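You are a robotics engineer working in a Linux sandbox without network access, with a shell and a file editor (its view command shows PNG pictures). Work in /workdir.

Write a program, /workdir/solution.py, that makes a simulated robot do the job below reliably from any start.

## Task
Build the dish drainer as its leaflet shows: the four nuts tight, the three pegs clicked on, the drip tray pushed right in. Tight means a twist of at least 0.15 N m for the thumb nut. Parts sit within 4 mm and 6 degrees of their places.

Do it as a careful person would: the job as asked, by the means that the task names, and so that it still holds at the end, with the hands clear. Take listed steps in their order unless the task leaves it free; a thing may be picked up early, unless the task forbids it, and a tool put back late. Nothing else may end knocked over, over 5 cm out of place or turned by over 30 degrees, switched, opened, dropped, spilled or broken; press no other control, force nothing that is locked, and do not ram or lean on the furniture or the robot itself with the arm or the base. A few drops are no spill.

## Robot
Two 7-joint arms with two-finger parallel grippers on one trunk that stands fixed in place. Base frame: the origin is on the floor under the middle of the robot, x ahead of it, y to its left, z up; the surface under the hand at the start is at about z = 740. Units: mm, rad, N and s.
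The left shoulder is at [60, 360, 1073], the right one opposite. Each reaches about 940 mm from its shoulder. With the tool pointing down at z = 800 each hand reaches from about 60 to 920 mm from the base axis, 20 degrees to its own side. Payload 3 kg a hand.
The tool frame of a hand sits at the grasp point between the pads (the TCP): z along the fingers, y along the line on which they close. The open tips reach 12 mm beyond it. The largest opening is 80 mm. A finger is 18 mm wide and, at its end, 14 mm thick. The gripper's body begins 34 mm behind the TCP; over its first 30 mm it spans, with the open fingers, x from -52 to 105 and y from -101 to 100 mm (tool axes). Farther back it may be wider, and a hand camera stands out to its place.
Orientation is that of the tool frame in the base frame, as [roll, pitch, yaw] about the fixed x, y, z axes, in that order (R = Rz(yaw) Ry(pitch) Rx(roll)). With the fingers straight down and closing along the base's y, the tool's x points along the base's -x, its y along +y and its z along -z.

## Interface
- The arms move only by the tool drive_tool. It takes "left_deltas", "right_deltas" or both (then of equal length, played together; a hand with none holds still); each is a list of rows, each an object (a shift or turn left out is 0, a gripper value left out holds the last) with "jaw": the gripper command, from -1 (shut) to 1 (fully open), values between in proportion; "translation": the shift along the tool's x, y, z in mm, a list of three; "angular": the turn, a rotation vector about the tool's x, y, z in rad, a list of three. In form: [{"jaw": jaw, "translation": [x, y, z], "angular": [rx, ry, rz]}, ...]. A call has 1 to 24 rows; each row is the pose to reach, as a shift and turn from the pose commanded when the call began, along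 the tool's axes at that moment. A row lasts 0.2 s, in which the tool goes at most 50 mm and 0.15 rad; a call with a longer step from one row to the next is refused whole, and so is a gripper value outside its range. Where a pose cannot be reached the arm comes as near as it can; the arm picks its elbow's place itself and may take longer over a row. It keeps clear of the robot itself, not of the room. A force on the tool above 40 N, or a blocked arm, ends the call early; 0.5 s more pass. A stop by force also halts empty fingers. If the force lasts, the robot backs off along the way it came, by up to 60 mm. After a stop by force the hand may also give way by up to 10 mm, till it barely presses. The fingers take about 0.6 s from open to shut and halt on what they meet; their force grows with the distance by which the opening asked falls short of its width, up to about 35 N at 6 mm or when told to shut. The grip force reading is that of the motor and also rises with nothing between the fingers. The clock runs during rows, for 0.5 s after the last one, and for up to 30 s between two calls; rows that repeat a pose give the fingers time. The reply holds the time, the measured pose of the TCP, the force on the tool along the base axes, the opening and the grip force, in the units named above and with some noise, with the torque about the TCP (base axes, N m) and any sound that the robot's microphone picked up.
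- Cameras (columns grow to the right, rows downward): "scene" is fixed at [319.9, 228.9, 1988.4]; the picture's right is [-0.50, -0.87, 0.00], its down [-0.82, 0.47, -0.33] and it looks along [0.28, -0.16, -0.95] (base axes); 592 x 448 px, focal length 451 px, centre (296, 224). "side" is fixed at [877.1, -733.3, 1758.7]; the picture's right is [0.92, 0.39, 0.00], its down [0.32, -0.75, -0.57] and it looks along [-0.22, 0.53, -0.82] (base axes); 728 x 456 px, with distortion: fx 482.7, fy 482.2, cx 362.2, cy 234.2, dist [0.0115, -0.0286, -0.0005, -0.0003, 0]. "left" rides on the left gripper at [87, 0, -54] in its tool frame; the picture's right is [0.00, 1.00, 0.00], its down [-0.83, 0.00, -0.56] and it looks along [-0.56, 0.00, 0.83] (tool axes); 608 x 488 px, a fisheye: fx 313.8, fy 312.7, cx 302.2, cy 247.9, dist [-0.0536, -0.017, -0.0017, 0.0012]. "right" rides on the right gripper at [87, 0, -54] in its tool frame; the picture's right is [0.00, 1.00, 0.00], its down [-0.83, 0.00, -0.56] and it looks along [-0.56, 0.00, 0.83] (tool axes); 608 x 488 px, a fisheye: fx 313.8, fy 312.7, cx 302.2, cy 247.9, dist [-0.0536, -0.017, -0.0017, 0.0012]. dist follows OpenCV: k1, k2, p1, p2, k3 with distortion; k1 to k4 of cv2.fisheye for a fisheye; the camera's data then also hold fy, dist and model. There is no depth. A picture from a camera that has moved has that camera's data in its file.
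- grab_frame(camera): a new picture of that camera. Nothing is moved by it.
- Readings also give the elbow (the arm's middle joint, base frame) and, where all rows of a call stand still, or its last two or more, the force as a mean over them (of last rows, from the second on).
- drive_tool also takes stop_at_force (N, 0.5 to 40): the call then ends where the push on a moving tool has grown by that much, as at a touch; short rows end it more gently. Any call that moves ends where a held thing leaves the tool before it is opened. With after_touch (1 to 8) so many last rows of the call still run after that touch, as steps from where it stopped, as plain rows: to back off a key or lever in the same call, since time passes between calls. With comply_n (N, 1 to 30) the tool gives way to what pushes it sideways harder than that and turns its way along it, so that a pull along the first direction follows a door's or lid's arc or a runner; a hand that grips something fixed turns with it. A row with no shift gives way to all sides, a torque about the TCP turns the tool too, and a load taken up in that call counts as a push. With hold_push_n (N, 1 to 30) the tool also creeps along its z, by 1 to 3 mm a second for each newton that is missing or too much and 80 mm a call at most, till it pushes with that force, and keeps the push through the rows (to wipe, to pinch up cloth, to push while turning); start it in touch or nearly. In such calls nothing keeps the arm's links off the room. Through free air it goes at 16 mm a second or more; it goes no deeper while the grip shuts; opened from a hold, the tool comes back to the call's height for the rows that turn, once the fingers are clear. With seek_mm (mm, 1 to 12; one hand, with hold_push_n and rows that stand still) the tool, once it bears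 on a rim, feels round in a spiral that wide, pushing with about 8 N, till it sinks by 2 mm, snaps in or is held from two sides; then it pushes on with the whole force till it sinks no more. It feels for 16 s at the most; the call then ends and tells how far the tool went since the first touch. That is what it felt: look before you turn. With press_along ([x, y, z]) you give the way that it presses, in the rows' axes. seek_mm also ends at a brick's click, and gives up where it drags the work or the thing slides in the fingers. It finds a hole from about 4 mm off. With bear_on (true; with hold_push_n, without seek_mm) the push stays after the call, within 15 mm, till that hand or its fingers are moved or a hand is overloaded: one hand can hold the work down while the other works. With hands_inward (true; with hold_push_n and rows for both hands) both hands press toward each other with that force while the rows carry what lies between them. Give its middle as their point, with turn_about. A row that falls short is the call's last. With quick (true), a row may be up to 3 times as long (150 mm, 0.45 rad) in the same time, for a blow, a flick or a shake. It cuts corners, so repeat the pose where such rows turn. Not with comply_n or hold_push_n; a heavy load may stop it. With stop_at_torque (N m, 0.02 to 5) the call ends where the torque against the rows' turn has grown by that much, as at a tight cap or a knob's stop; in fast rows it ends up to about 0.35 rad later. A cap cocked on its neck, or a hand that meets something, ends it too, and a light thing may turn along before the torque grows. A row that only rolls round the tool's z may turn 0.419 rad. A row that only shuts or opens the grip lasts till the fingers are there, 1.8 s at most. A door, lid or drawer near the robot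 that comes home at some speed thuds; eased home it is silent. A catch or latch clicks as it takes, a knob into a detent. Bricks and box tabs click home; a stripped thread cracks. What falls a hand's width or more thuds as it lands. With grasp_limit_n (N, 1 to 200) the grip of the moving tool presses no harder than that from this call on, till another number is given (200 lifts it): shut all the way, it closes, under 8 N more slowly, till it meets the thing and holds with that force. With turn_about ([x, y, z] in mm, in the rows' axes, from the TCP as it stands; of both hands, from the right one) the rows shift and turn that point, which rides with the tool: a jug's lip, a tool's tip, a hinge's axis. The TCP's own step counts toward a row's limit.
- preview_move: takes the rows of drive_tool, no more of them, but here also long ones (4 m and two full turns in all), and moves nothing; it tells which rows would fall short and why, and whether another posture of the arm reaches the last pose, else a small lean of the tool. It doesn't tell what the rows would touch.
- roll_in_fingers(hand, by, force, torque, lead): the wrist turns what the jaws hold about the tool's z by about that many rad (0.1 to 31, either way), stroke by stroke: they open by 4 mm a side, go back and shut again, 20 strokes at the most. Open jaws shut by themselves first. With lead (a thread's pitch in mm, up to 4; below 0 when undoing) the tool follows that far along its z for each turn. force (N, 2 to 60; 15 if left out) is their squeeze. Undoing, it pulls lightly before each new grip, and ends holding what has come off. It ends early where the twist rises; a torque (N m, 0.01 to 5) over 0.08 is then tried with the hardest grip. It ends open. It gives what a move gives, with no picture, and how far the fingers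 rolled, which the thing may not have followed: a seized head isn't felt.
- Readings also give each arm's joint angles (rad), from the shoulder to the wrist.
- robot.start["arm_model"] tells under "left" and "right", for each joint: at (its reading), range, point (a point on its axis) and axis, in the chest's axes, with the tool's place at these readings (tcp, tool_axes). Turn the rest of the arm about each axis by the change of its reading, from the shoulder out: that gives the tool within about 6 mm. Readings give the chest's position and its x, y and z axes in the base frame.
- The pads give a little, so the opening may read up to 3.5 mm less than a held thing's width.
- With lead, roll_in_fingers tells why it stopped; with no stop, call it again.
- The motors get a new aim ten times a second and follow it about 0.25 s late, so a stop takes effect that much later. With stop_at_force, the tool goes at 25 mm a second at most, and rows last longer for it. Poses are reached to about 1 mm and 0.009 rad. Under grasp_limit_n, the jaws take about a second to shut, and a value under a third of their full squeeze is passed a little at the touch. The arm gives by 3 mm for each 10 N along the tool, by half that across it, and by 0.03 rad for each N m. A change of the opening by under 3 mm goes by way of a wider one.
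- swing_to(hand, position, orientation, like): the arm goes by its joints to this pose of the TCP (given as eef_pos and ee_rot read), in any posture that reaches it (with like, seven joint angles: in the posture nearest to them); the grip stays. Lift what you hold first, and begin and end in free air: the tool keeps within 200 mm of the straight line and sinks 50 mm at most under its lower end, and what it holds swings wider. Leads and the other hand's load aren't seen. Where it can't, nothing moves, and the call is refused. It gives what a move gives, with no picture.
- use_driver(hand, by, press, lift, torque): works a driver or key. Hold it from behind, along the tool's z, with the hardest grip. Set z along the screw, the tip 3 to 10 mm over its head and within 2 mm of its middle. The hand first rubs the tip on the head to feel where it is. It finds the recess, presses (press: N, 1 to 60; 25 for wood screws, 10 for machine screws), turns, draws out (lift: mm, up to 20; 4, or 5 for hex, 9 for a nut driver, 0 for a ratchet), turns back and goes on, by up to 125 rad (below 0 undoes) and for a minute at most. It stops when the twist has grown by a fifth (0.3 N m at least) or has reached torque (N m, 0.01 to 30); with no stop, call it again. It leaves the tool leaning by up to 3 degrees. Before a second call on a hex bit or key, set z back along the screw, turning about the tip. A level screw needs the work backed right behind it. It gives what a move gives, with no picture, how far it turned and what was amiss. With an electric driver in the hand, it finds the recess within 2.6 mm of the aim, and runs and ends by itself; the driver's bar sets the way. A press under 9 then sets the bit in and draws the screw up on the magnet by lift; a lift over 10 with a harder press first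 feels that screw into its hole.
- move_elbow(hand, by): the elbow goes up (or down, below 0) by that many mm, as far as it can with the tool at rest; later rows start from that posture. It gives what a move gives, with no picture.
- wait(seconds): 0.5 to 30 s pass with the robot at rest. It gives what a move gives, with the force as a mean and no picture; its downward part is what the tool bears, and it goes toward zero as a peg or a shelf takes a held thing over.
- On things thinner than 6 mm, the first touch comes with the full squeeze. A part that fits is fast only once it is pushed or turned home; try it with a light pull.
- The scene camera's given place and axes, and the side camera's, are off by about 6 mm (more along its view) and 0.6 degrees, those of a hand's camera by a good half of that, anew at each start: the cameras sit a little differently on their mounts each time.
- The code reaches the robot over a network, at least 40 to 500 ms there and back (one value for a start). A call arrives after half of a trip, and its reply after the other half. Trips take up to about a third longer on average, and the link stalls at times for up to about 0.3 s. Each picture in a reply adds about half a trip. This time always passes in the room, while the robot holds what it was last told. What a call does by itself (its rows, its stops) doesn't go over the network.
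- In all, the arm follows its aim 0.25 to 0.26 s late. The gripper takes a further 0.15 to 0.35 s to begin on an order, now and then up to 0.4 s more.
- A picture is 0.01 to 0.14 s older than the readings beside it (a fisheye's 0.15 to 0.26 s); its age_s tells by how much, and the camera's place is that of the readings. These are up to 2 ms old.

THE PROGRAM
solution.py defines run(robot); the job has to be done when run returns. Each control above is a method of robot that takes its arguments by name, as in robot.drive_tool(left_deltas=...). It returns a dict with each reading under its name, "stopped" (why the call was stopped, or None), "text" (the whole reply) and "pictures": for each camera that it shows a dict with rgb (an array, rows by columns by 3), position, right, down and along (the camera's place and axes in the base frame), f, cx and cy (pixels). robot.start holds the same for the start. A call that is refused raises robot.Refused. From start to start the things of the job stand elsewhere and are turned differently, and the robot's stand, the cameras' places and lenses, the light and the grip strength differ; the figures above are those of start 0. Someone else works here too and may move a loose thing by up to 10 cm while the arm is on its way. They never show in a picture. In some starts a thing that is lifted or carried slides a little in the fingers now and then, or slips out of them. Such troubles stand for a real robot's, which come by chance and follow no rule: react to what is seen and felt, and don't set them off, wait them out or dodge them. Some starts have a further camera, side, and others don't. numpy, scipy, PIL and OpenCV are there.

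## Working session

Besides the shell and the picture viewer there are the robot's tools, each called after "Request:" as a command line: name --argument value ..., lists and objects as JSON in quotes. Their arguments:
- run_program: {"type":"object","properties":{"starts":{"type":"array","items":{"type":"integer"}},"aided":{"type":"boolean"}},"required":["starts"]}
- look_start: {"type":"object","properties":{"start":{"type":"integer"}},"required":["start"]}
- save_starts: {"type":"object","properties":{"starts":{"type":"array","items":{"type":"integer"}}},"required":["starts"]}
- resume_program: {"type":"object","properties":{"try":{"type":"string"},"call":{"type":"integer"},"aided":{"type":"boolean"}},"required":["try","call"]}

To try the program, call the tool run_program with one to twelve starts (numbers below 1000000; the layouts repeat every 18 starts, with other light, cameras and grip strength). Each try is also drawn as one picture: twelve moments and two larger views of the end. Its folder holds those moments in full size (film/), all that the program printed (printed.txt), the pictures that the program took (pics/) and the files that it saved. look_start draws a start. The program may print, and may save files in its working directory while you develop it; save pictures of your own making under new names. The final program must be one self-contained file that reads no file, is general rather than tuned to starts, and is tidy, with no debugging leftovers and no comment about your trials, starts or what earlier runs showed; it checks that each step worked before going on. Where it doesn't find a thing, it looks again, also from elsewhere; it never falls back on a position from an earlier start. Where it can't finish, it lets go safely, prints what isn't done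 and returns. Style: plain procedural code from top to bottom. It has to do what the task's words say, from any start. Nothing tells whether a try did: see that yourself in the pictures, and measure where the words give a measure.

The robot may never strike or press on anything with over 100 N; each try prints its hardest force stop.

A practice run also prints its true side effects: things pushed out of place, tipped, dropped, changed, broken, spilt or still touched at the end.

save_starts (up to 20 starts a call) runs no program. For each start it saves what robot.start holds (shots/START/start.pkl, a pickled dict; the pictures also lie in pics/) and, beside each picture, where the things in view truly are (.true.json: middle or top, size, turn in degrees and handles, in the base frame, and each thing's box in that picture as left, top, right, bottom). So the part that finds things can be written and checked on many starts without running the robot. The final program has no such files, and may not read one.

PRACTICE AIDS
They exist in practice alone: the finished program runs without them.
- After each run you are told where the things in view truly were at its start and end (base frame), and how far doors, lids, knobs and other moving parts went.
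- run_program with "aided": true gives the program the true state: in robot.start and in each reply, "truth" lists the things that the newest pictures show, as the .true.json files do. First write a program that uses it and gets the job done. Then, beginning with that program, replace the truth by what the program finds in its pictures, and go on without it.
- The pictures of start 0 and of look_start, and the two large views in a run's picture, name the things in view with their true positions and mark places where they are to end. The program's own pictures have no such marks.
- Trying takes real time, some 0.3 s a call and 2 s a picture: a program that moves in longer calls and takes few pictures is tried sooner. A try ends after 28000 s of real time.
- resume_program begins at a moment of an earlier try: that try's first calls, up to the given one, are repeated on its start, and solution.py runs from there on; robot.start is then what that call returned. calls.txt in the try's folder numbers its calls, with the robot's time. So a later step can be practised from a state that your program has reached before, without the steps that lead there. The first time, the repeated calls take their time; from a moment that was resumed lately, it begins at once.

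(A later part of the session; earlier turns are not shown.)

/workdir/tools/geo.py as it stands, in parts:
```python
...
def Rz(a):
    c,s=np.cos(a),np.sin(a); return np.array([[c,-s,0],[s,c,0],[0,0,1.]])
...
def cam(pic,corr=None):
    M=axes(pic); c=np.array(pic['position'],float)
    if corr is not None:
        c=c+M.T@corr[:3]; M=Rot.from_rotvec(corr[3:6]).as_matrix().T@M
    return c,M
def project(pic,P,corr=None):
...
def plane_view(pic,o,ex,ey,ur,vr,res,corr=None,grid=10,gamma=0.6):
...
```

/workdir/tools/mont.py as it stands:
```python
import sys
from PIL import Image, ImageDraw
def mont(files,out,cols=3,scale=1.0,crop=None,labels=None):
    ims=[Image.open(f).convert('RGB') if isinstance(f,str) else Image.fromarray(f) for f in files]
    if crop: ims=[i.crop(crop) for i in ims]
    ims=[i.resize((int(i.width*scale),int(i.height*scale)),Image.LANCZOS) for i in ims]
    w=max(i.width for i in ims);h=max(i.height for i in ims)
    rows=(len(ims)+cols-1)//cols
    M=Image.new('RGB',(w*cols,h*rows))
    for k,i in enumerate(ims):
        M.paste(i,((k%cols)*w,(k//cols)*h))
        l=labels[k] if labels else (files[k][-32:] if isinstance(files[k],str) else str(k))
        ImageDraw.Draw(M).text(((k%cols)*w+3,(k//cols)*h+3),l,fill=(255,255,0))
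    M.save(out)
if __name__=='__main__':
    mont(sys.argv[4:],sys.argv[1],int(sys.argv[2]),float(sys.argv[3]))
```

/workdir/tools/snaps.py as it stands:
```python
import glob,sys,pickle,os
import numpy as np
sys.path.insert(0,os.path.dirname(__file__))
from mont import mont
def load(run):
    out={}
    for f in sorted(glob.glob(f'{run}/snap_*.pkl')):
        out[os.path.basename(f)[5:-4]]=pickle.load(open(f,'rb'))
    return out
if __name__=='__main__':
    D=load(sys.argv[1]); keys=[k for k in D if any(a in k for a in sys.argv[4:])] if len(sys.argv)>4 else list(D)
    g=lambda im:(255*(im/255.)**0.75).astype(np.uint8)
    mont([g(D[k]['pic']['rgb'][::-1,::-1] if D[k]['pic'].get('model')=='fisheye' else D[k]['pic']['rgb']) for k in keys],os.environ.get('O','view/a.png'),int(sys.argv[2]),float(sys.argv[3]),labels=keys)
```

```bash
cd /workdir; python3 - <<'E'
import pickle,numpy as np,cv2
for s in range(18):
    st=pickle.load(open(f'shots/{s}/start.pkl','rb'))
    o=[]
    for h in('left','right'):
        p=st['pictures'][h];g=p['rgb'].astype(float).mean(2)
        Y,X=np.mgrid[:g.shape[0],:g.shape[1]];r=np.hypot(X-p['cx'],Y-p['cy'])
        prof=[np.percentile(g[(r>=a)&(r<a+2)],70) for a in range(260,360,2)]
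        rr=260+2*int(np.argmax(np.array(prof)<25))
        o.append((g.shape,p['f'],p['cx'],p['cy'],rr,round(rr/p['f'],3),int(np.percentile(g,80))))
    print(s,*o)
E
cat > src/fit.py <<'E'
def prism(a, b, ra, rb=None, n=None):
    """Corner points of a round rod or cone from a to b."""
    a, b = np.array(a, float), np.array(b, float)
    rb = ra if rb is None else rb
    n = n or (8 if max(ra, rb) < 3 else 24)
    w = (b - a) / np.linalg.norm(b - a)
    u = np.cross(w, [0, 0, 1.] if abs(w[2]) < 0.9 else [0, 1., 0])
    u /= np.linalg.norm(u)
    t = np.arange(n) * 2 * np.pi / n
    ring = (np.cos(t)[:, None] * u + np.sin(t)[:, None] * np.cross(w, u)) * 2 / (1 + np.cos(np.pi / n))
    return np.vstack([a + ra * ring, b + rb * ring])


def block(x0, x1, y0, y1, z0, z1):
    return np.array([[x, y, z] for x in (x0, x1) for y in (y0, y1) for z in (z0, z1)], float)


def outlines(pieces, T, pic, corr, gap=3.0):
    """For each convex piece: (vertex index i, j, share t, pixels) round its silhouette."""
    c = cam(pic, corr)[0]
    V = np.vstack(pieces) @ T[:3, :3].T + T[:3, 3]
    D = V - c
    D /= np.linalg.norm(D, axis=1)[:, None]
    I, J, Tt, own = [], [], [], []
    k = 0
    for m, piece in enumerate(pieces):
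        d = D[k:k + len(piece)]
        w = d.mean(0); w /= np.linalg.norm(w)
        u = np.array([w[1], -w[0], 0.]) if abs(w[2]) < 0.9 else np.array([0., w[2], -w[1]])
        u /= np.linalg.norm(u)
        v = np.array([w[1]*u[2]-w[2]*u[1], w[2]*u[0]-w[0]*u[2], w[0]*u[1]-w[1]*u[0]])
        g = (d @ np.array([u, v]).T) / np.maximum(d @ w, 0.02)[:, None]
        i = cv2.convexHull((g * 1000).astype(np.float32), returnPoints=False)[:, 0] + k
        I.append(i); J.append(np.roll(i, -1)); own.append(np.full(len(i), m))
        k += len(piece)
    I, J, own = np.concatenate(I), np.concatenate(J), np.concatenate(own)
    length = np.linalg.norm(D[I] - D[J], axis=1) * pic['f']
    n = np.maximum(1, np.round(length / gap)).astype(int)
    e = np.repeat(np.arange(len(I)), n)
    t = (np.arange(len(e)) - np.repeat(np.cumsum(n) - n, n) + 0.5) / n[e]
    P = V[I[e]] * (1 - t[:, None]) + V[J[e]] * t[:, None]
    uv = project(pic, P, corr)
    tang = project(pic, P + 0.01 * (V[J[e]] - V[I[e]]), corr) - uv
    tang /= np.linalg.norm(tang, axis=1)[:, None] + 1e-12
    normal = np.stack([tang[:, 1], -tang[:, 0]], 1)
    corner = project(pic, V[I[e]] + (V[J[e]] - V[I[e]]) * (t - 0.5 / n[e])[:, None], corr)
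    mask = np.zeros(pic['rgb'].shape[:2], np.uint8)
    for poly in np.split(corner, np.flatnonzero(np.diff(own[e])) + 1):
        cv2.fillPoly(mask, [np.round(np.clip(poly, -2000, 2000) * 16).astype(np.int32)], 255, cv2.LINE_8, 4)
    return dict(i=I[e], j=J[e], t=t, uv=uv, n=normal, own=own[e], w=(length / n)[e] / gap), mask


def sample(img, uv):
    uv = np.asarray(uv, np.float32)
    flat = uv.reshape(-1, 2)
    pad = -len(flat) % 1000
    m = np.vstack([flat, np.zeros((pad, 2), np.float32)]).reshape(-1, 1000, 2)
    out = cv2.remap(img, m, None, cv2.INTER_LINEAR, borderMode=cv2.BORDER_CONSTANT)
    return out.reshape(-1, *img.shape[2:])[:len(flat)].reshape(*uv.shape[:-1], *img.shape[2:])


def find_edges(img, uv, n, reach, least, signed=True):
    """Offset along n to the nearest strong fall of img, and whether there is one."""
    s = np.arange(-reach - 1, reach + 1.01, 0.5)
    tang = np.stack([-n[:, 1], n[:, 0]], 1)
    prof = sum(sample(img, uv[:, None] + s[None, :, None] * n[:, None] + a * tang[:, None]) for a in (-1, 0, 1)) / 3
    g = prof[:, :-2] - prof[:, 2:]
    if not signed:
        g = np.abs(g)
    s = s[1:-1]
    peak = (g[:, 1:-1] >= g[:, :-2]) & (g[:, 1:-1] > g[:, 2:])
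    score = np.where(peak, g[:, 1:-1] * np.exp(-0.5 * (s[1:-1] / (0.8 * reach)) ** 2), 0)
    k = score.argmax(1) + 1
    r = np.arange(len(uv))
    a, b, c = g[r, k - 1], g[r, k], g[r, k + 1]
    off = s[k] + 0.25 * (a - c) / np.minimum(a - 2 * b + c, -1e-6)
    return off, (b > least) & (score.max(1) > 0)
E
cat > tools/shape.py <<'E'
import sys; sys.path.insert(0,'tools')
from snaps import *
from geo import *
from scipy.optimize import least_squares
exec(open('src/fit.py').read())
np.set_printoptions(suppress=True,linewidth=200)
def TT(p):
    T=np.eye(4);T[:3,:3]=Rot.from_rotvec([p[4],p[5],0]).as_matrix()@Rz(p[3]);T[:3,3]=p[:3];return T
def valid(pic):
    m=np.zeros(pic['rgb'].shape[:2],np.uint8); cv2.circle(m,(int(pic['cx']),int(pic['cy'])),292,255,-1); m[405:]=0; m[330:,80:215]=0; m[330:,400:530]=0; m[:4]=0; return m
def dark(pic):
    g=pic['rgb'].astype(np.float32).max(2); return -cv2.GaussianBlur(g,(0,0),0.6)/np.percentile(g[100:380,150:450],80)
def fit(model,shape,free,pose,pfree,pics,corrs,cfree,feat=dark,reaches=(6,4,3,2,2),least=0.05,signed=True,draw=None,use=None):
    shape=dict(shape);pose=np.array(pose,float);corrs={k:np.array(v,float) for k,v in corrs.items()};bias=0.
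    imgs=[feat(p) for p,_ in pics]
    for reach in reaches:
        obs=[]
        for (p,h),img in zip(pics,imgs):
            o,mask=outlines(model(**shape),TT(pose),p,corrs[h])
            ok=(sample(mask,o['uv']+2.0*o['n'])<30)&(sample(mask,o['uv']+3.5*o['n'])<30)&(sample(valid(p),o['uv'])>250)
            if use is not None: ok&=use(o['own'])
            o={k:v[ok] for k,v in o.items()}
            off,ok=find_edges(img,o['uv'],o['n'],reach,least,signed)
            o['m']=o['uv']+off[:,None]*o['n'];obs.append({k:v[ok] for k,v in o.items()})
        def unpack(x):
            sh=dict(shape);sh.update(zip(free,x[:len(free)]));k=len(free);ps=pose.copy();ps[pfree]=x[k:k+len(pfree)];k+=len(pfree);cs=dict(corrs)
            for h in cfree: cs[h]=x[k:k+6];k+=6
            return sh,ps,cs,x[k]
        def res(x,split=False):
            sh,ps,cs,b=unpack(x);T=TT(ps);V=np.vstack(model(**sh))@T[:3,:3].T+T[:3,3]
            r=[((project(p,V[o['i']]*(1-o['t'][:,None])+V[o['j']]*o['t'][:,None],cs[h])-o['m'])*o['n']).sum(1)+b for (p,h),o in zip(pics,obs)]
            return r if split else np.concatenate(r+[0.3*(x[:len(free)]-x0[:len(free)])])
        x0=np.concatenate([[shape[k] for k in free],pose[pfree]]+[corrs[h] for h in cfree]+[[bias]])
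        r=least_squares(res,x0,loss='cauchy',f_scale=reach/6,x_scale='jac',max_nfev=8)
        rr=res(r.x,True)
        shape,pose,corrs,bias=unpack(r.x)
    print({k:round(float(shape[k]),2) for k in free});print('pose',pose[:3].round(2),np.degrees(pose[3:]).round(2),'bias',round(bias,2));print({k:(v*[1,1,1,1e3,1e3,1e3]).round(2) for k,v in corrs.items()})
    print([(len(a),round(float(np.median(np.abs(a))),2)) for a in rr if len(a)])
    if draw:
        ims=[]
        for (p,h) in pics:
            o,mask=outlines(model(**shape),TT(pose),p,corrs[h],1.0)
            im=cv2.resize((255*(p['rgb']/255.)**0.6).astype(np.uint8),None,fx=2,fy=2,interpolation=cv2.INTER_CUBIC)
            for u in o['uv'][sample(mask,o['uv']+1.5*o['n'])<128]:
                x,y=int(round(u[0]*2+.5)),int(round(u[1]*2+.5))
                if 0<=x<im.shape[1] and 0<=y<im.shape[0]: im[y,x]=(255,0,0)
            ims.append(im[::-1,::-1])
        fit.ims=ims
    return shape,pose,corrs
E
cat > /tmp/f.py <<'E'
import sys; sys.path.insert(0,'tools')
from shape import *
D=load('runs/004_start10');K=list(D)
def frame(lx,ly,lr,lh,rz,rr,wr,sp,y1,z1,y2,z2,ylong,xl,zl,hx,hy,hr,hz,hv,hb,hx0,rx0,rx1,ry,rz0,rz1,rz2,rxi,by0,by1,bz0,bz1):
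    P=[]
    for sx in(-1,1):
        for sy in(-1,1): P.append(prism((sx*lx,sy*ly,0),(sx*lx,sy*ly,lh),lr))
    for s in(-1,1):
        P.append(prism((-lx,s*ly,rz),(lx,s*ly,rz),rr));P.append(prism((s*lx,-ly,rz),(s*lx,ly,rz),rr))
    for k in range(-7,8):
        pts=[(k*sp,-ly,rz),(k*sp,-y1,z1),(k*sp,-y2,z2),(k*sp,y2,z2),(k*sp,y1,z1),(k*sp,ly,rz)]
        P+=[prism(a,b,wr) for a,b in zip(pts,pts[1:])]
    for s in(-1,1):
        pts=[(-lx,s*ylong,rz),(-xl,s*ylong,zl),(xl,s*ylong,zl),(lx,s*ylong,rz)]
        P+=[prism(a,b,wr) for a,b in zip(pts,pts[1:])]
        P.append(prism((lx,s*hy,hz),(hx,s*hy,hz),hr))
        pts=[(hx0,s*hv,hz),(hx0,s*hv,hb),(hx,s*hv,hb),(hx,s*hv,hz)]
        P+=[prism(a,b,hr*0.8) for a,b in zip(pts,pts[1:])]
        P.append(block(s*rx0,s*rx1,-ry,ry,rz0,rz2));P.append(block(s*rxi,s*rx1,-ry,ry,rz0,rz1))
    P.append(prism((hx,-hy,hz),(hx,hy,hz),hr));P.append(block(-lx,lx,by0,by1,bz0,bz1))
    return P
sh=dict(lx=140,ly=85,lr=12.5,lh=72,rz=66,rr=2.4,wr=1.1,sp=16.86,y1=79,z1=42,y2=72,z2=36,ylong=40,xl=125,zl=38,hx=207,hy=48,hr=2,hz=66,hv=25,hb=10,hx0=142,rx0=122,rx1=125,ry=75,rz0=4,rz1=6,rz2=16,rxi=115,by0=86,by1=90,bz0=4,bz1=16)
pics=[(D[k]['pic'],'left') for k in K[10:16]]+[(D[k]['pic'],'right') for k in K[16:19]]
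C={'left':[-3.6389e+00,-4.5942e+00,-1.0665e+00,-2.4000e-03,1.4000e-03,-3.2000e-03],'right':[0.6666,-0.0598,1.3523,-0.0023,0.0047,0.0026]}
if __name__=='__main__':
    sh,ps,C=fit(frame,sh,[],[707.5,55,740,np.radians(2),0,0],[0,1,3],pics,C,['left','right'],use=lambda o:o<8,reaches=(8,5,3))
    sh,ps,C=fit(frame,sh,list(sh),ps,[0,1,3],pics,C,['left','right'],reaches=(5,4,3,3,2,2,2),draw=1)
    pickle.dump((sh,ps,C),open('/tmp/frame.pkl','wb'))
    mont([fit.ims[i][150:700,100:1100] for i in (3,5,7,8)],'view/a.png',2,1)
E
time python3 /tmp/f.py
```

```text
0 ((488, 608), 313.8, 302.2, 247.9, 320, 1.02, 136) ((488, 608), 313.8, 302.2, 247.9, 320, 1.02, 136)
1 ((488, 608), 313.8, 302.2, 247.9, 320, 1.02, 130) ((488, 608), 313.8, 302.2, 247.9, 320, 1.02, 141)
2 ((488, 608), 313.8, 302.2, 247.9, 320, 1.02, 134) ((488, 608), 313.8, 302.2, 247.9, 320, 1.02, 144)
3 ((488, 608), 313.8, 302.2, 247.9, 320, 1.02, 136) ((488, 608), 313.8, 302.2, 247.9, 320, 1.02, 138)
4 ((488, 608), 313.8, 302.2, 247.9, 320, 1.02, 135) ((488, 608), 313.8, 302.2, 247.9, 320, 1.02, 140)
5 ((488, 608), 313.8, 302.2, 247.9, 320, 1.02, 149) ((488, 608), 313.8, 302.2, 247.9, 320, 1.02, 158)
6 ((488, 608), 313.8, 302.2, 247.9, 320, 1.02, 143) ((488, 608), 313.8, 302.2, 247.9, 318, 1.013, 152)
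7 ((488, 608), 313.8, 302.2, 247.9, 320, 1.02, 136) ((488, 608), 313.8, 302.2, 247.9, 320, 1.02, 140)
8 ((488, 608), 313.8, 302.2, 247.9, 318, 1.013, 144) ((488, 608), 313.8, 302.2, 247.9, 320, 1.02, 166)
9 ((488, 608), 313.8, 302.2, 247.9, 320, 1.02, 119) ((488, 608), 313.8, 302.2, 247.9, 320, 1.02, 128)
10 ((488, 608), 313.8, 302.2, 247.9, 320, 1.02, 139) ((488, 608), 313.8, 302.2, 247.9, 318, 1.013, 161)
11 ((488, 608), 313.8, 302.2, 247.9, 320, 1.02, 123) ((488, 608), 313.8, 302.2, 247.9, 320, 1.02, 137)
12 ((488, 608), 313.8, 302.2, 247.9, 318, 1.013, 147) ((488, 608), 313.8, 302.2, 247.9, 318, 1.013, 149)
13 ((488, 608), 313.8, 302.2, 247.9, 320, 1.02, 122) ((488, 608), 313.8, 302.2, 247.9, 318, 1.013, 118)
14 ((488, 608), 313.8, 302.2, 247.9, 320, 1.02, 129) ((488, 608), 313.8, 302.2, 247.9, 318, 1.013, 130)
15 ((488, 608), 313.8, 302.2, 247.9, 320, 1.02, 148) ((488, 608), 313.8, 302.2, 247.9, 320, 1.02, 133)
16 ((488, 608), 313.8, 302.2, 247.9, 320, 1.02, 130) ((488, 608), 313.8, 302.2, 247.9, 320, 1.02, 149)
17 ((488, 608), 313.8, 302.2, 247.9, 320, 1.02, 143) ((488, 608), 313.8, 302.2, 247.9, 320, 1.02, 187)
{}
pose [708.69  55.33 740.  ] [1.81 0.   0.  ] bias 0.1
{'left': array([-3.02, -4.26, -1.35, -1.32,  0.74, -3.31]), 'right': array([ 2.92,  0.6 , -0.68,  0.37, -1.51,  3.18])}
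[(447, 0.2), (290, 0.32), (214, 0.31), (294, 0.22), (375, 0.22), (385, 0.22), (340, 0.2), (292, 0.3), (422, 0.31)]
{'lx': 140.04, 'ly': 85.12, 'lr': 12.09, 'lh': 71.72, 'rz': 65.55, 'rr': 2.54, 'wr': 1.22, 'sp': 16.87, 'y1': 81.19, 'z1': 37.79, 'y2': 76.25, 'z2': 35.12, 'ylong': 40.05, 'xl': 118.12, 'zl': 37.94, 'hx': 206.45, 'hy': 47.17, 'hr': 2.27, 'hz': 65.52, 'hv': 25.05, 'hb': 14.45, 'hx0': 140.19, 'rx0': 121.94, 'rx1': 127.33, 'ry': 74.72, 'rz0': 4.12, 'rz1': 13.06, 'rz2': 14.76, 'rxi': 118.52, 'by0': 86.35, 'by1': 90.84, 'bz0': 4.26, 'bz1': 14.94}
pose [708.64  55.3  740.  ] [1.88 0.   0.  ] bias 0.12
{'left': array([-3.36, -4.67, -0.9 , -2.07,  1.76, -4.23]), 'right': array([ 2.  ,  0.08,  0.09, -0.78,  2.58,  4.02])}
[(2369, 0.18), (2057, 0.17), (1314, 0.18), (1101, 0.22), (2339, 0.21), (2358, 0.22), (1928, 0.13), (1208, 0.2), (2614, 0.12)]
real	1m33.544s
user	1m39.838s
sys	0m0.816s
```

View /workdir/view/a.png

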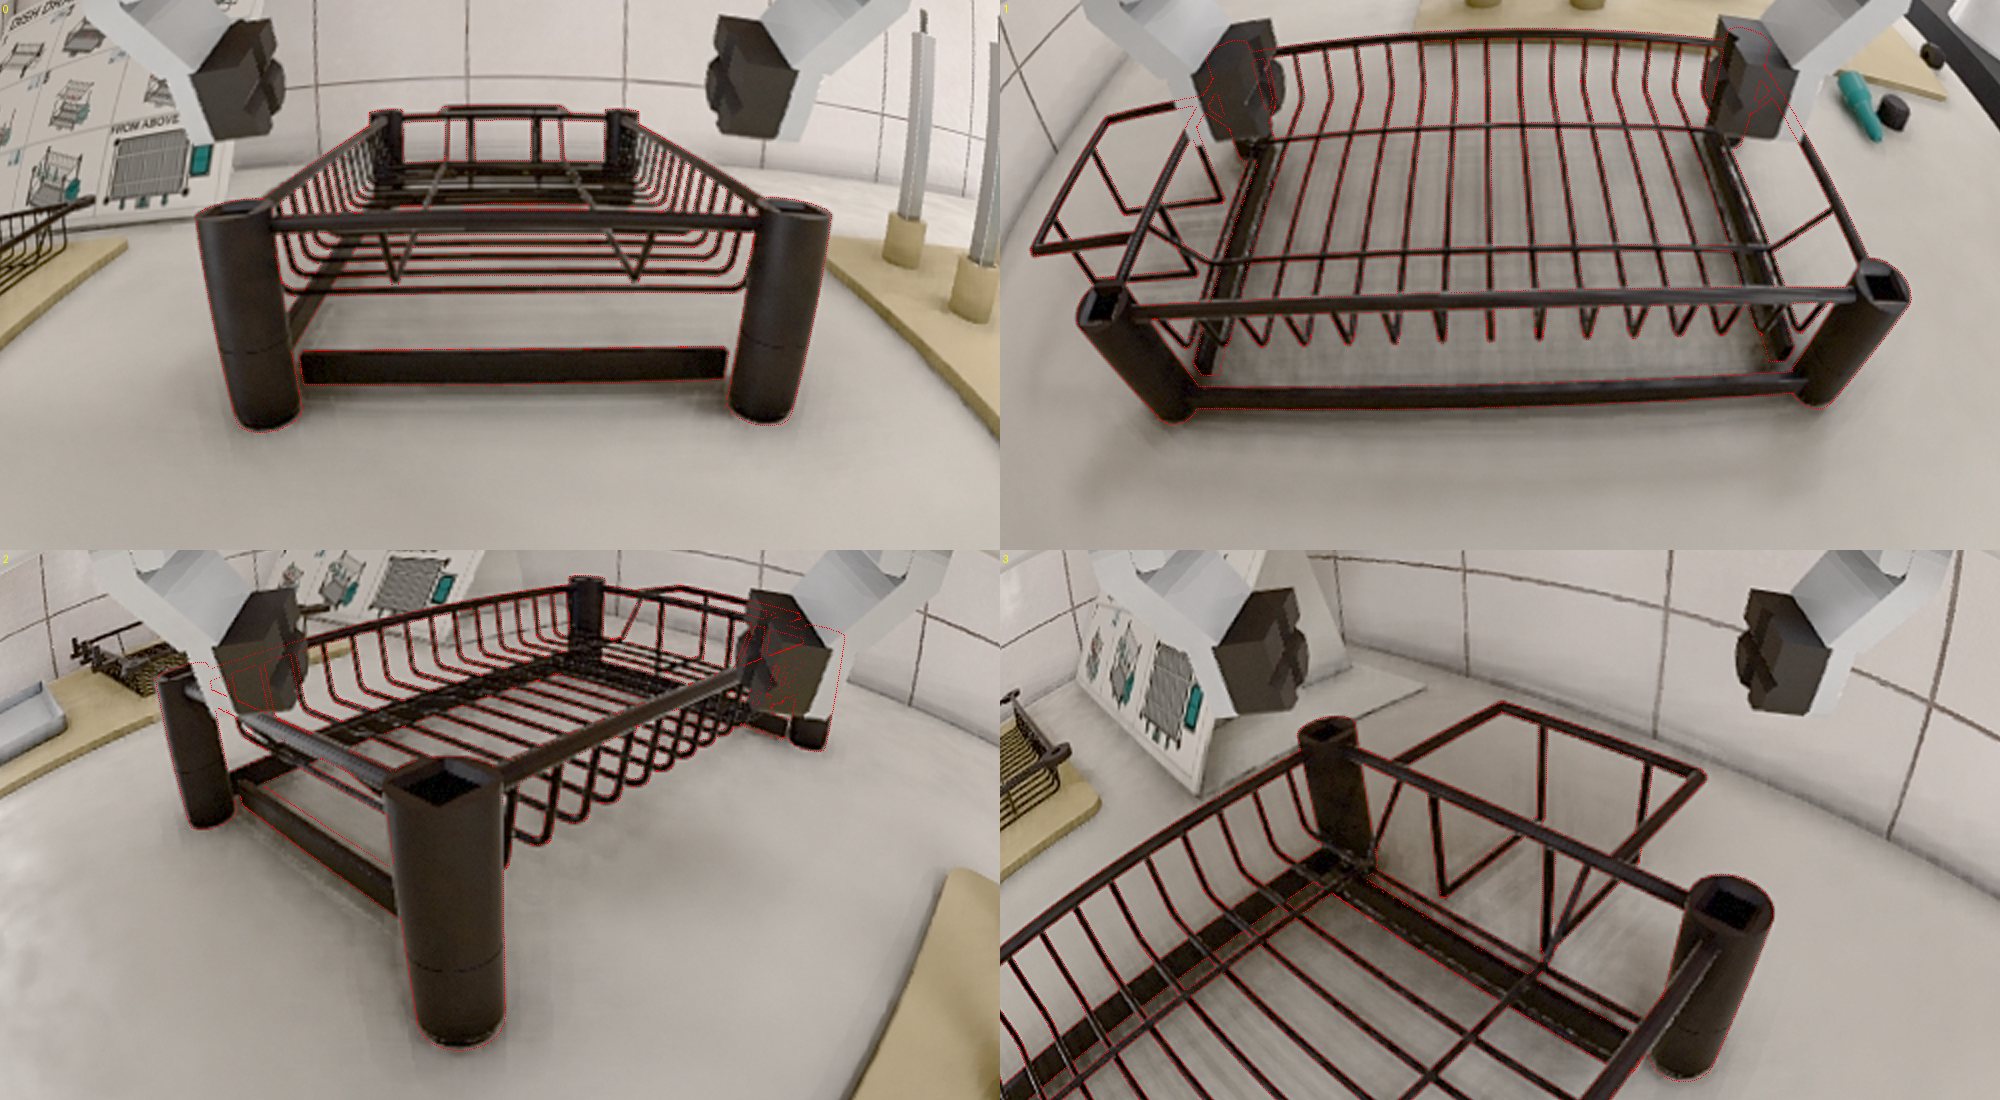

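```bash
cd /workdir; cat > /tmp/g.py <<'E'
import sys; sys.path.insert(0,'tools')
from shape import *
D=load('runs/004_start10');K=list(D)
_,_,C=pickle.load(open('/tmp/frame.pkl','rb'))
def basket(lx,ly,er,ez0,ez1,rz,rr,wr,sp,y1,z1,y2,z2,ylong,xl,zl,tx,tw,ty,tz0,tz1,py,pr,pz,hy0,hy1):
    P=[]
    for sx in(-1,1):
        for sy in(-1,1): P.append(prism((sx*lx,sy*ly,ez0),(sx*lx,sy*ly,ez1),er))
    for s in(-1,1):
        P.append(prism((-lx+10,s*ly,rz),(lx-10,s*ly,rz),rr));P.append(prism((s*lx,-ly+10,rz),(s*lx,ly-10,rz),rr))
    for k in range(-7,8):
        pts=[(k*sp,-ly,rz),(k*sp,-y1,z1),(k*sp,-y2,z2),(k*sp,y2,z2),(k*sp,y1,z1),(k*sp,ly,rz)]
        P+=[prism(a,b,wr) for a,b in zip(pts,pts[1:])]
    for s in(-1,1):
        pts=[(-lx,s*ylong,rz),(-xl,s*ylong,zl),(xl,s*ylong,zl),(lx,s*ylong,rz)]
        P+=[prism(a,b,wr) for a,b in zip(pts,pts[1:])]
    for k in(-1,0,1):
        P.append(block(k*tx-tw,k*tx+tw,-ty,-hy0,tz0,tz1));P.append(prism((k*tx,-py,tz1),(k*tx,-py,pz),pr,n=16))
    return P
sh=dict(lx=140,ly=85,er=11.5,ez0=36,ez1=41,rz=38.5,rr=2.5,wr=1.2,sp=16.86,y1=79,z1=7,y2=73,z2=1.2,ylong=40,xl=118,zl=4,tx=75,tw=8,ty=113.5,tz0=35,tz1=39,py=105,pr=3,pz=53,hy0=85,hy1=88)
pics=[(D[k]['pic'],'left') for k in K[5:10]]
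if __name__=='__main__':
    o=np.array([655,499,748.])+Rz(np.radians(-88))@[0,8.5,0]
    sh,ps,C=fit(basket,sh,['ez0','ez1','rz'],[*o,np.radians(-88),0,0],[0,1,3],pics,C,[],use=lambda o:o<8,reaches=(10,6,3))
    sh,ps,C=fit(basket,sh,list(sh),ps,[0,1,3],pics,C,[],reaches=(6,4,3,2,2),draw=1)
    pickle.dump((sh,ps,C),open('/tmp/basket.pkl','wb'))
    mont([fit.ims[i][a:a+400,b:b+700] for i,a,b in ((2,250,250),(4,250,200))],'view/a.png',2,1.3)
    R=Rz(np.radians(-88));o=np.array([415,489,748.])+R@[0,16,0];cl=C['left']
    a=plane_view(D[K[0]]['pic'],o+[0,0,12],R[:,0],R[:,1],(-135,135),(-130,100),0.3,cl,gamma=1)
    b=plane_view(D[K[4]]['pic'],o+R@[25,0,0],R[:,1],(0,0,1),(-130,-40),(-20,50),0.1,cl,gamma=1)
    cv2.imwrite('view/b.png',np.hstack([a[:700],b[:700]])[...,::-1])
E
time python3 /tmp/g.py
```

```text
{'ez0': 29.37, 'ez1': 35.75, 'rz': 32.62}
pose [664.02 499.77 748.  ] [-87.53   0.     0.  ] bias 0.14
{'left': array([-3.36, -4.67, -0.9 , -2.07,  1.76, -4.23]), 'right': array([ 2.  ,  0.08,  0.09, -0.78,  2.58,  4.02])}
[(443, 0.19), (310, 0.16), (371, 0.17), (231, 0.21), (357, 0.31)]
{'lx': 140.09, 'ly': 85.21, 'er': 11.62, 'ez0': 29.61, 'ez1': 35.41, 'rz': 32.56, 'rr': 2.37, 'wr': 1.07, 'sp': 16.87, 'y1': 81.3, 'z1': 3.6, 'y2': 76.09, 'z2': 1.09, 'ylong': 40.11, 'xl': 118.21, 'zl': 3.95, 'tx': 74.99, 'tw': 7.52, 'ty': 112.69, 'tz0': 30.08, 'tz1': 34.11, 'py': 105.38, 'pr': 3.06, 'pz': 51.74, 'hy0': 83.31, 'hy1': 88.0}
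pose [664.17 499.76 748.  ] [-87.52   0.     0.  ] bias 0.28
{'left': array([-3.36, -4.67, -0.9 , -2.07,  1.76, -4.23]), 'right': array([ 2.  ,  0.08,  0.09, -0.78,  2.58,  4.02])}
[(2454, 0.15), (2113, 0.13), (2030, 0.14), (1971, 0.27), (2408, 0.26)]
real	0m36.256s
user	0m39.059s
sys	0m0.555s
```

View /workdir/view/a.png

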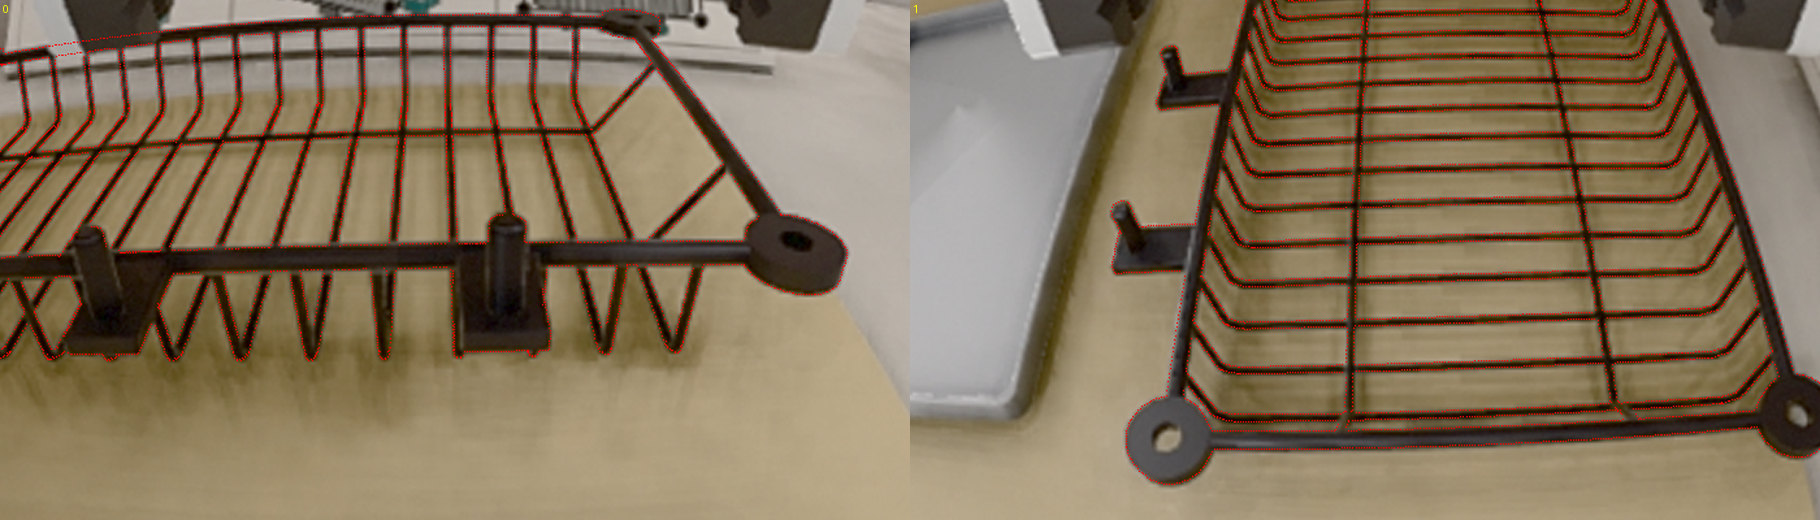

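View /workdir/view/b.png

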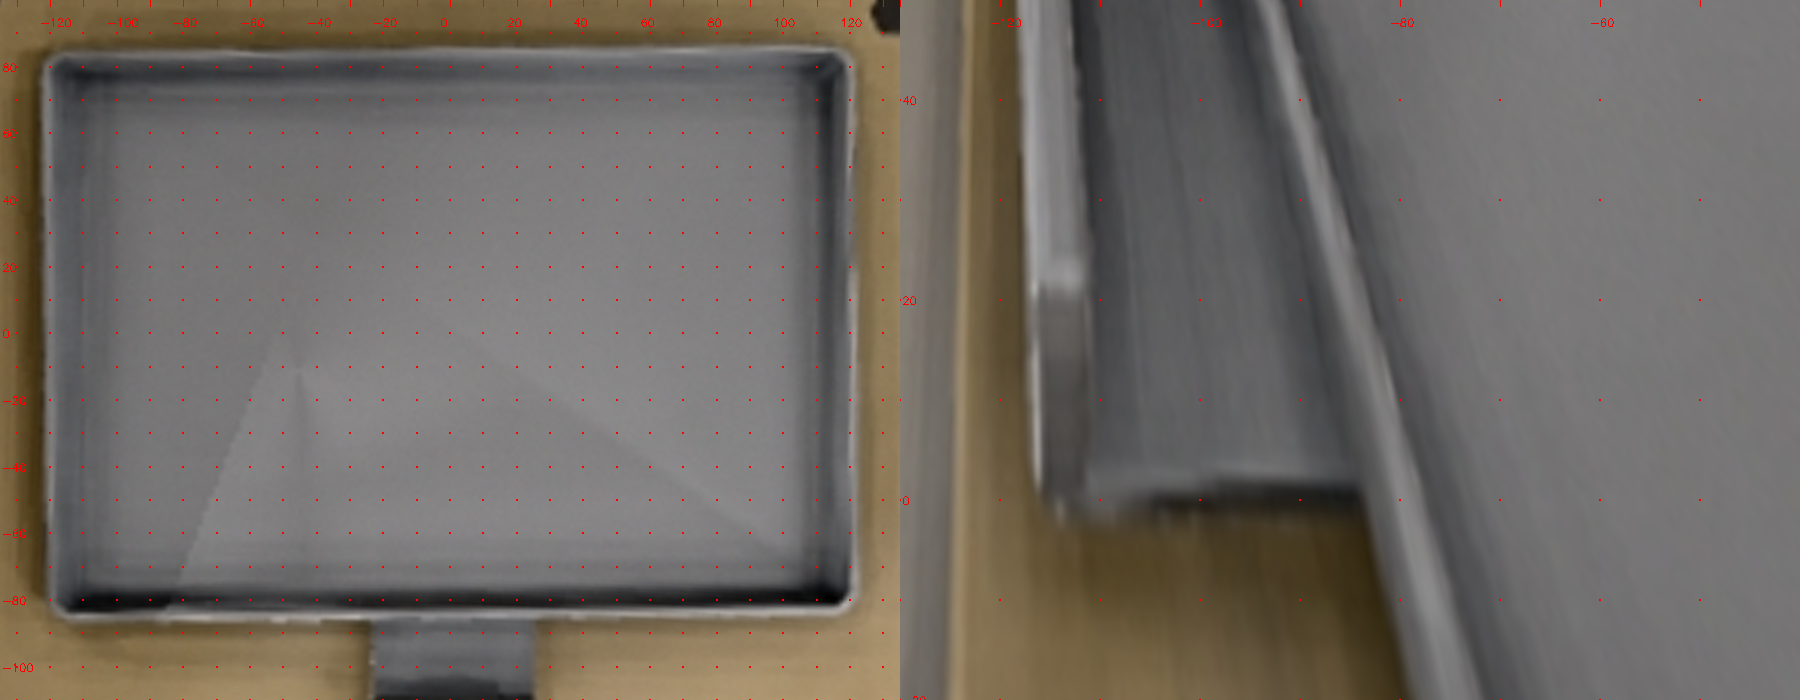

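```bash
cd /workdir; cat > /tmp/h.py <<'E'
import sys; sys.path.insert(0,'tools')
from shape import *
D=load('runs/004_start10');K=list(D)
_,_,C=pickle.load(open('/tmp/frame.pkl','rb'))
def rounded(hx,hy,r,z):
    a=np.linspace(0,np.pi/2,5)
    return np.array([[sx*(hx-r+r*np.cos(t)),sy*(hy-r+r*np.sin(t)),z] for sx in(-1,1) for sy in(-1,1) for t in a])
def tray(hx,hy,r,h,bx,by,fw,f0,f1,fh,pw,ph):
    return [np.vstack([rounded(hx,hy,r,h),rounded(bx,by,r,0)]),block(-fw,fw,-f1,-f0,0,fh),block(-pw,pw,-f0,-80,0,ph)]
def blue(p):
    g=cv2.GaussianBlur(p['rgb'].astype(np.float32),(0,0),0.6)+4; return np.log(g[...,2]/g[...,0])
def teal(p):
    g=cv2.GaussianBlur(p['rgb'].astype(np.float32),(0,0),0.6); return ((g[...,1]+g[...,2])/2-g[...,0])/100
o=np.array([415,489,748.])+Rz(np.radians(-88))@[0,16,0]
sh=dict(hx=121,hy=85,r=8,h=13,bx=119,by=83,fw=25,f0=111,f1=117,fh=24,pw=25,ph=3)
pics=[(D[k]['pic'],'left') for k in K[0:8]]
sh,ps,_=fit(tray,sh,list(sh),[*o,np.radians(-88),0,0],[0,1,3],pics,C,[],feat=blue,reaches=(6,4,3,2,2),draw=1)
ims=[fit.ims[3][300:700,50:600],fit.ims[2][150:550,400:950]]
def cup(hx,hy,r,h,bx,by): return [np.vstack([rounded(hx,hy,r,h),rounded(bx,by,r,0)])]
pics=[(D[k]['pic'],'right') for k in K[21:23]]+[(D[K[i]]['pic'],'left') for i in (14,)]
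sh=dict(hx=28.5,hy=42.5,r=8,h=100,bx=27,by=41)
sh,ps,_=fit(cup,sh,list(sh),[517,-305,748,np.radians(10),0,0],[0,1,3],pics,C,[],feat=teal,reaches=(8,6,4,3,2,2),draw=1)
ims+=[fit.ims[1][280:680,350:900]]
def peg(r0,z1,r2,z2,r3,z3,r4,z4,r1): return [prism((0,0,0),(0,0,z1),r0,r1),prism((0,0,z1),(0,0,z2),r1,r2),prism((0,0,z2),(0,0,z3),r2,r3),prism((0,0,z3),(0,0,z4),r3,r4)]
sh=dict(r0=11,z1=20,r2=6.5,z2=30,r3=6,z3=58,r4=3,z4=62,r1=11)
pics=[(D[k]['pic'],'right') for k in K[21:24]+K[27:28]]
sh,ps,_=fit(peg,sh,list(sh),[456,-205,748,0,0,0],[0,1],pics,C,[],feat=teal,reaches=(6,4,3,2,2),draw=1)
ims+=[fit.ims[2][280:680,350:900]]
def nut(r0,z1,r2,z2): return [np.vstack([prism((0,0,0),(0,0,z1),r0),prism((0,0,z1),(0,0,z2),r0,r2)])]
sh=dict(r0=13,z1=16,r2=10.5,z2=19)
pics=[(D[k]['pic'],'right') for k in K[27:31]]
sh,ps,_=fit(nut,sh,list(sh),[389,-253,748,0,0,0],[0,1],pics,C,[],reaches=(6,4,3,2,2),draw=1)
ims+=[fit.ims[0][280:680,350:900]]
p=D[K[20]]['pic']
ims+=[plane_view(p,[639,-195,748],(0,-1,0),(0,0,1),(-25,30),(135,175),0.1,C['right'],gamma=1,grid=5)]
mont(ims,'view/a.png',3,1)
E
time python3 /tmp/h.py
```

```text
{'hx': 120.94, 'hy': 85.08, 'r': 8.25, 'h': 15.03, 'bx': 121.94, 'by': 83.22, 'fw': 24.7, 'f0': 110.78, 'f1': 116.48, 'fh': 22.32, 'pw': 25.01, 'ph': 2.84}
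pose [430.85 489.83 748.  ] [-87.54   0.     0.  ] bias 0.41
{'left': array([-3.36, -4.67, -0.9 , -2.07,  1.76, -4.23]), 'right': array([ 2.  ,  0.08,  0.09, -0.78,  2.58,  4.02])}
[(235, 0.12), (301, 0.13), (174, 0.89), (283, 0.16), (273, 0.69), (156, 0.51), (209, 0.19), (179, 0.07)]
{'hx': 28.49, 'hy': 42.27, 'r': 7.94, 'h': 99.5, 'bx': 24.66, 'by': 40.92}
pose [ 516.86 -305.04  748.  ] [9.95 0.   0.  ] bias -0.62
{'left': array([-3.36, -4.67, -0.9 , -2.07,  1.76, -4.23]), 'right': array([ 2.  ,  0.08,  0.09, -0.78,  2.58,  4.02])}
[(168, 0.11), (172, 0.2), (25, 0.22)]
{'r0': 10.94, 'z1': 20.14, 'r2': 7.0, 'z2': 30.56, 'r3': 5.99, 'z3': 57.62, 'r4': 3.42, 'z4': 61.54, 'r1': 10.91}
pose [ 456.12 -205.26  748.  ] [0. 0. 0.] bias -0.36
{'left': array([-3.36, -4.67, -0.9 , -2.07,  1.76, -4.23]), 'right': array([ 2.  ,  0.08,  0.09, -0.78,  2.58,  4.02])}
[(71, 0.38), (87, 0.15), (118, 0.13), (58, 0.19)]
{'r0': 12.69, 'z1': 15.8, 'r2': 10.38, 'z2': 18.27}
pose [ 389.06 -253.09  748.  ] [0. 0. 0.] bias 0.18
{'left': array([-3.36, -4.67, -0.9 , -2.07,  1.76, -4.23]), 'right': array([ 2.  ,  0.08,  0.09, -0.78,  2.58,  4.02])}
[(68, 0.18), (25, 0.17), (58, 0.09), (13, 0.19)]
real	0m6.910s
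user	0m8.572s
sys	0m0.427s
```

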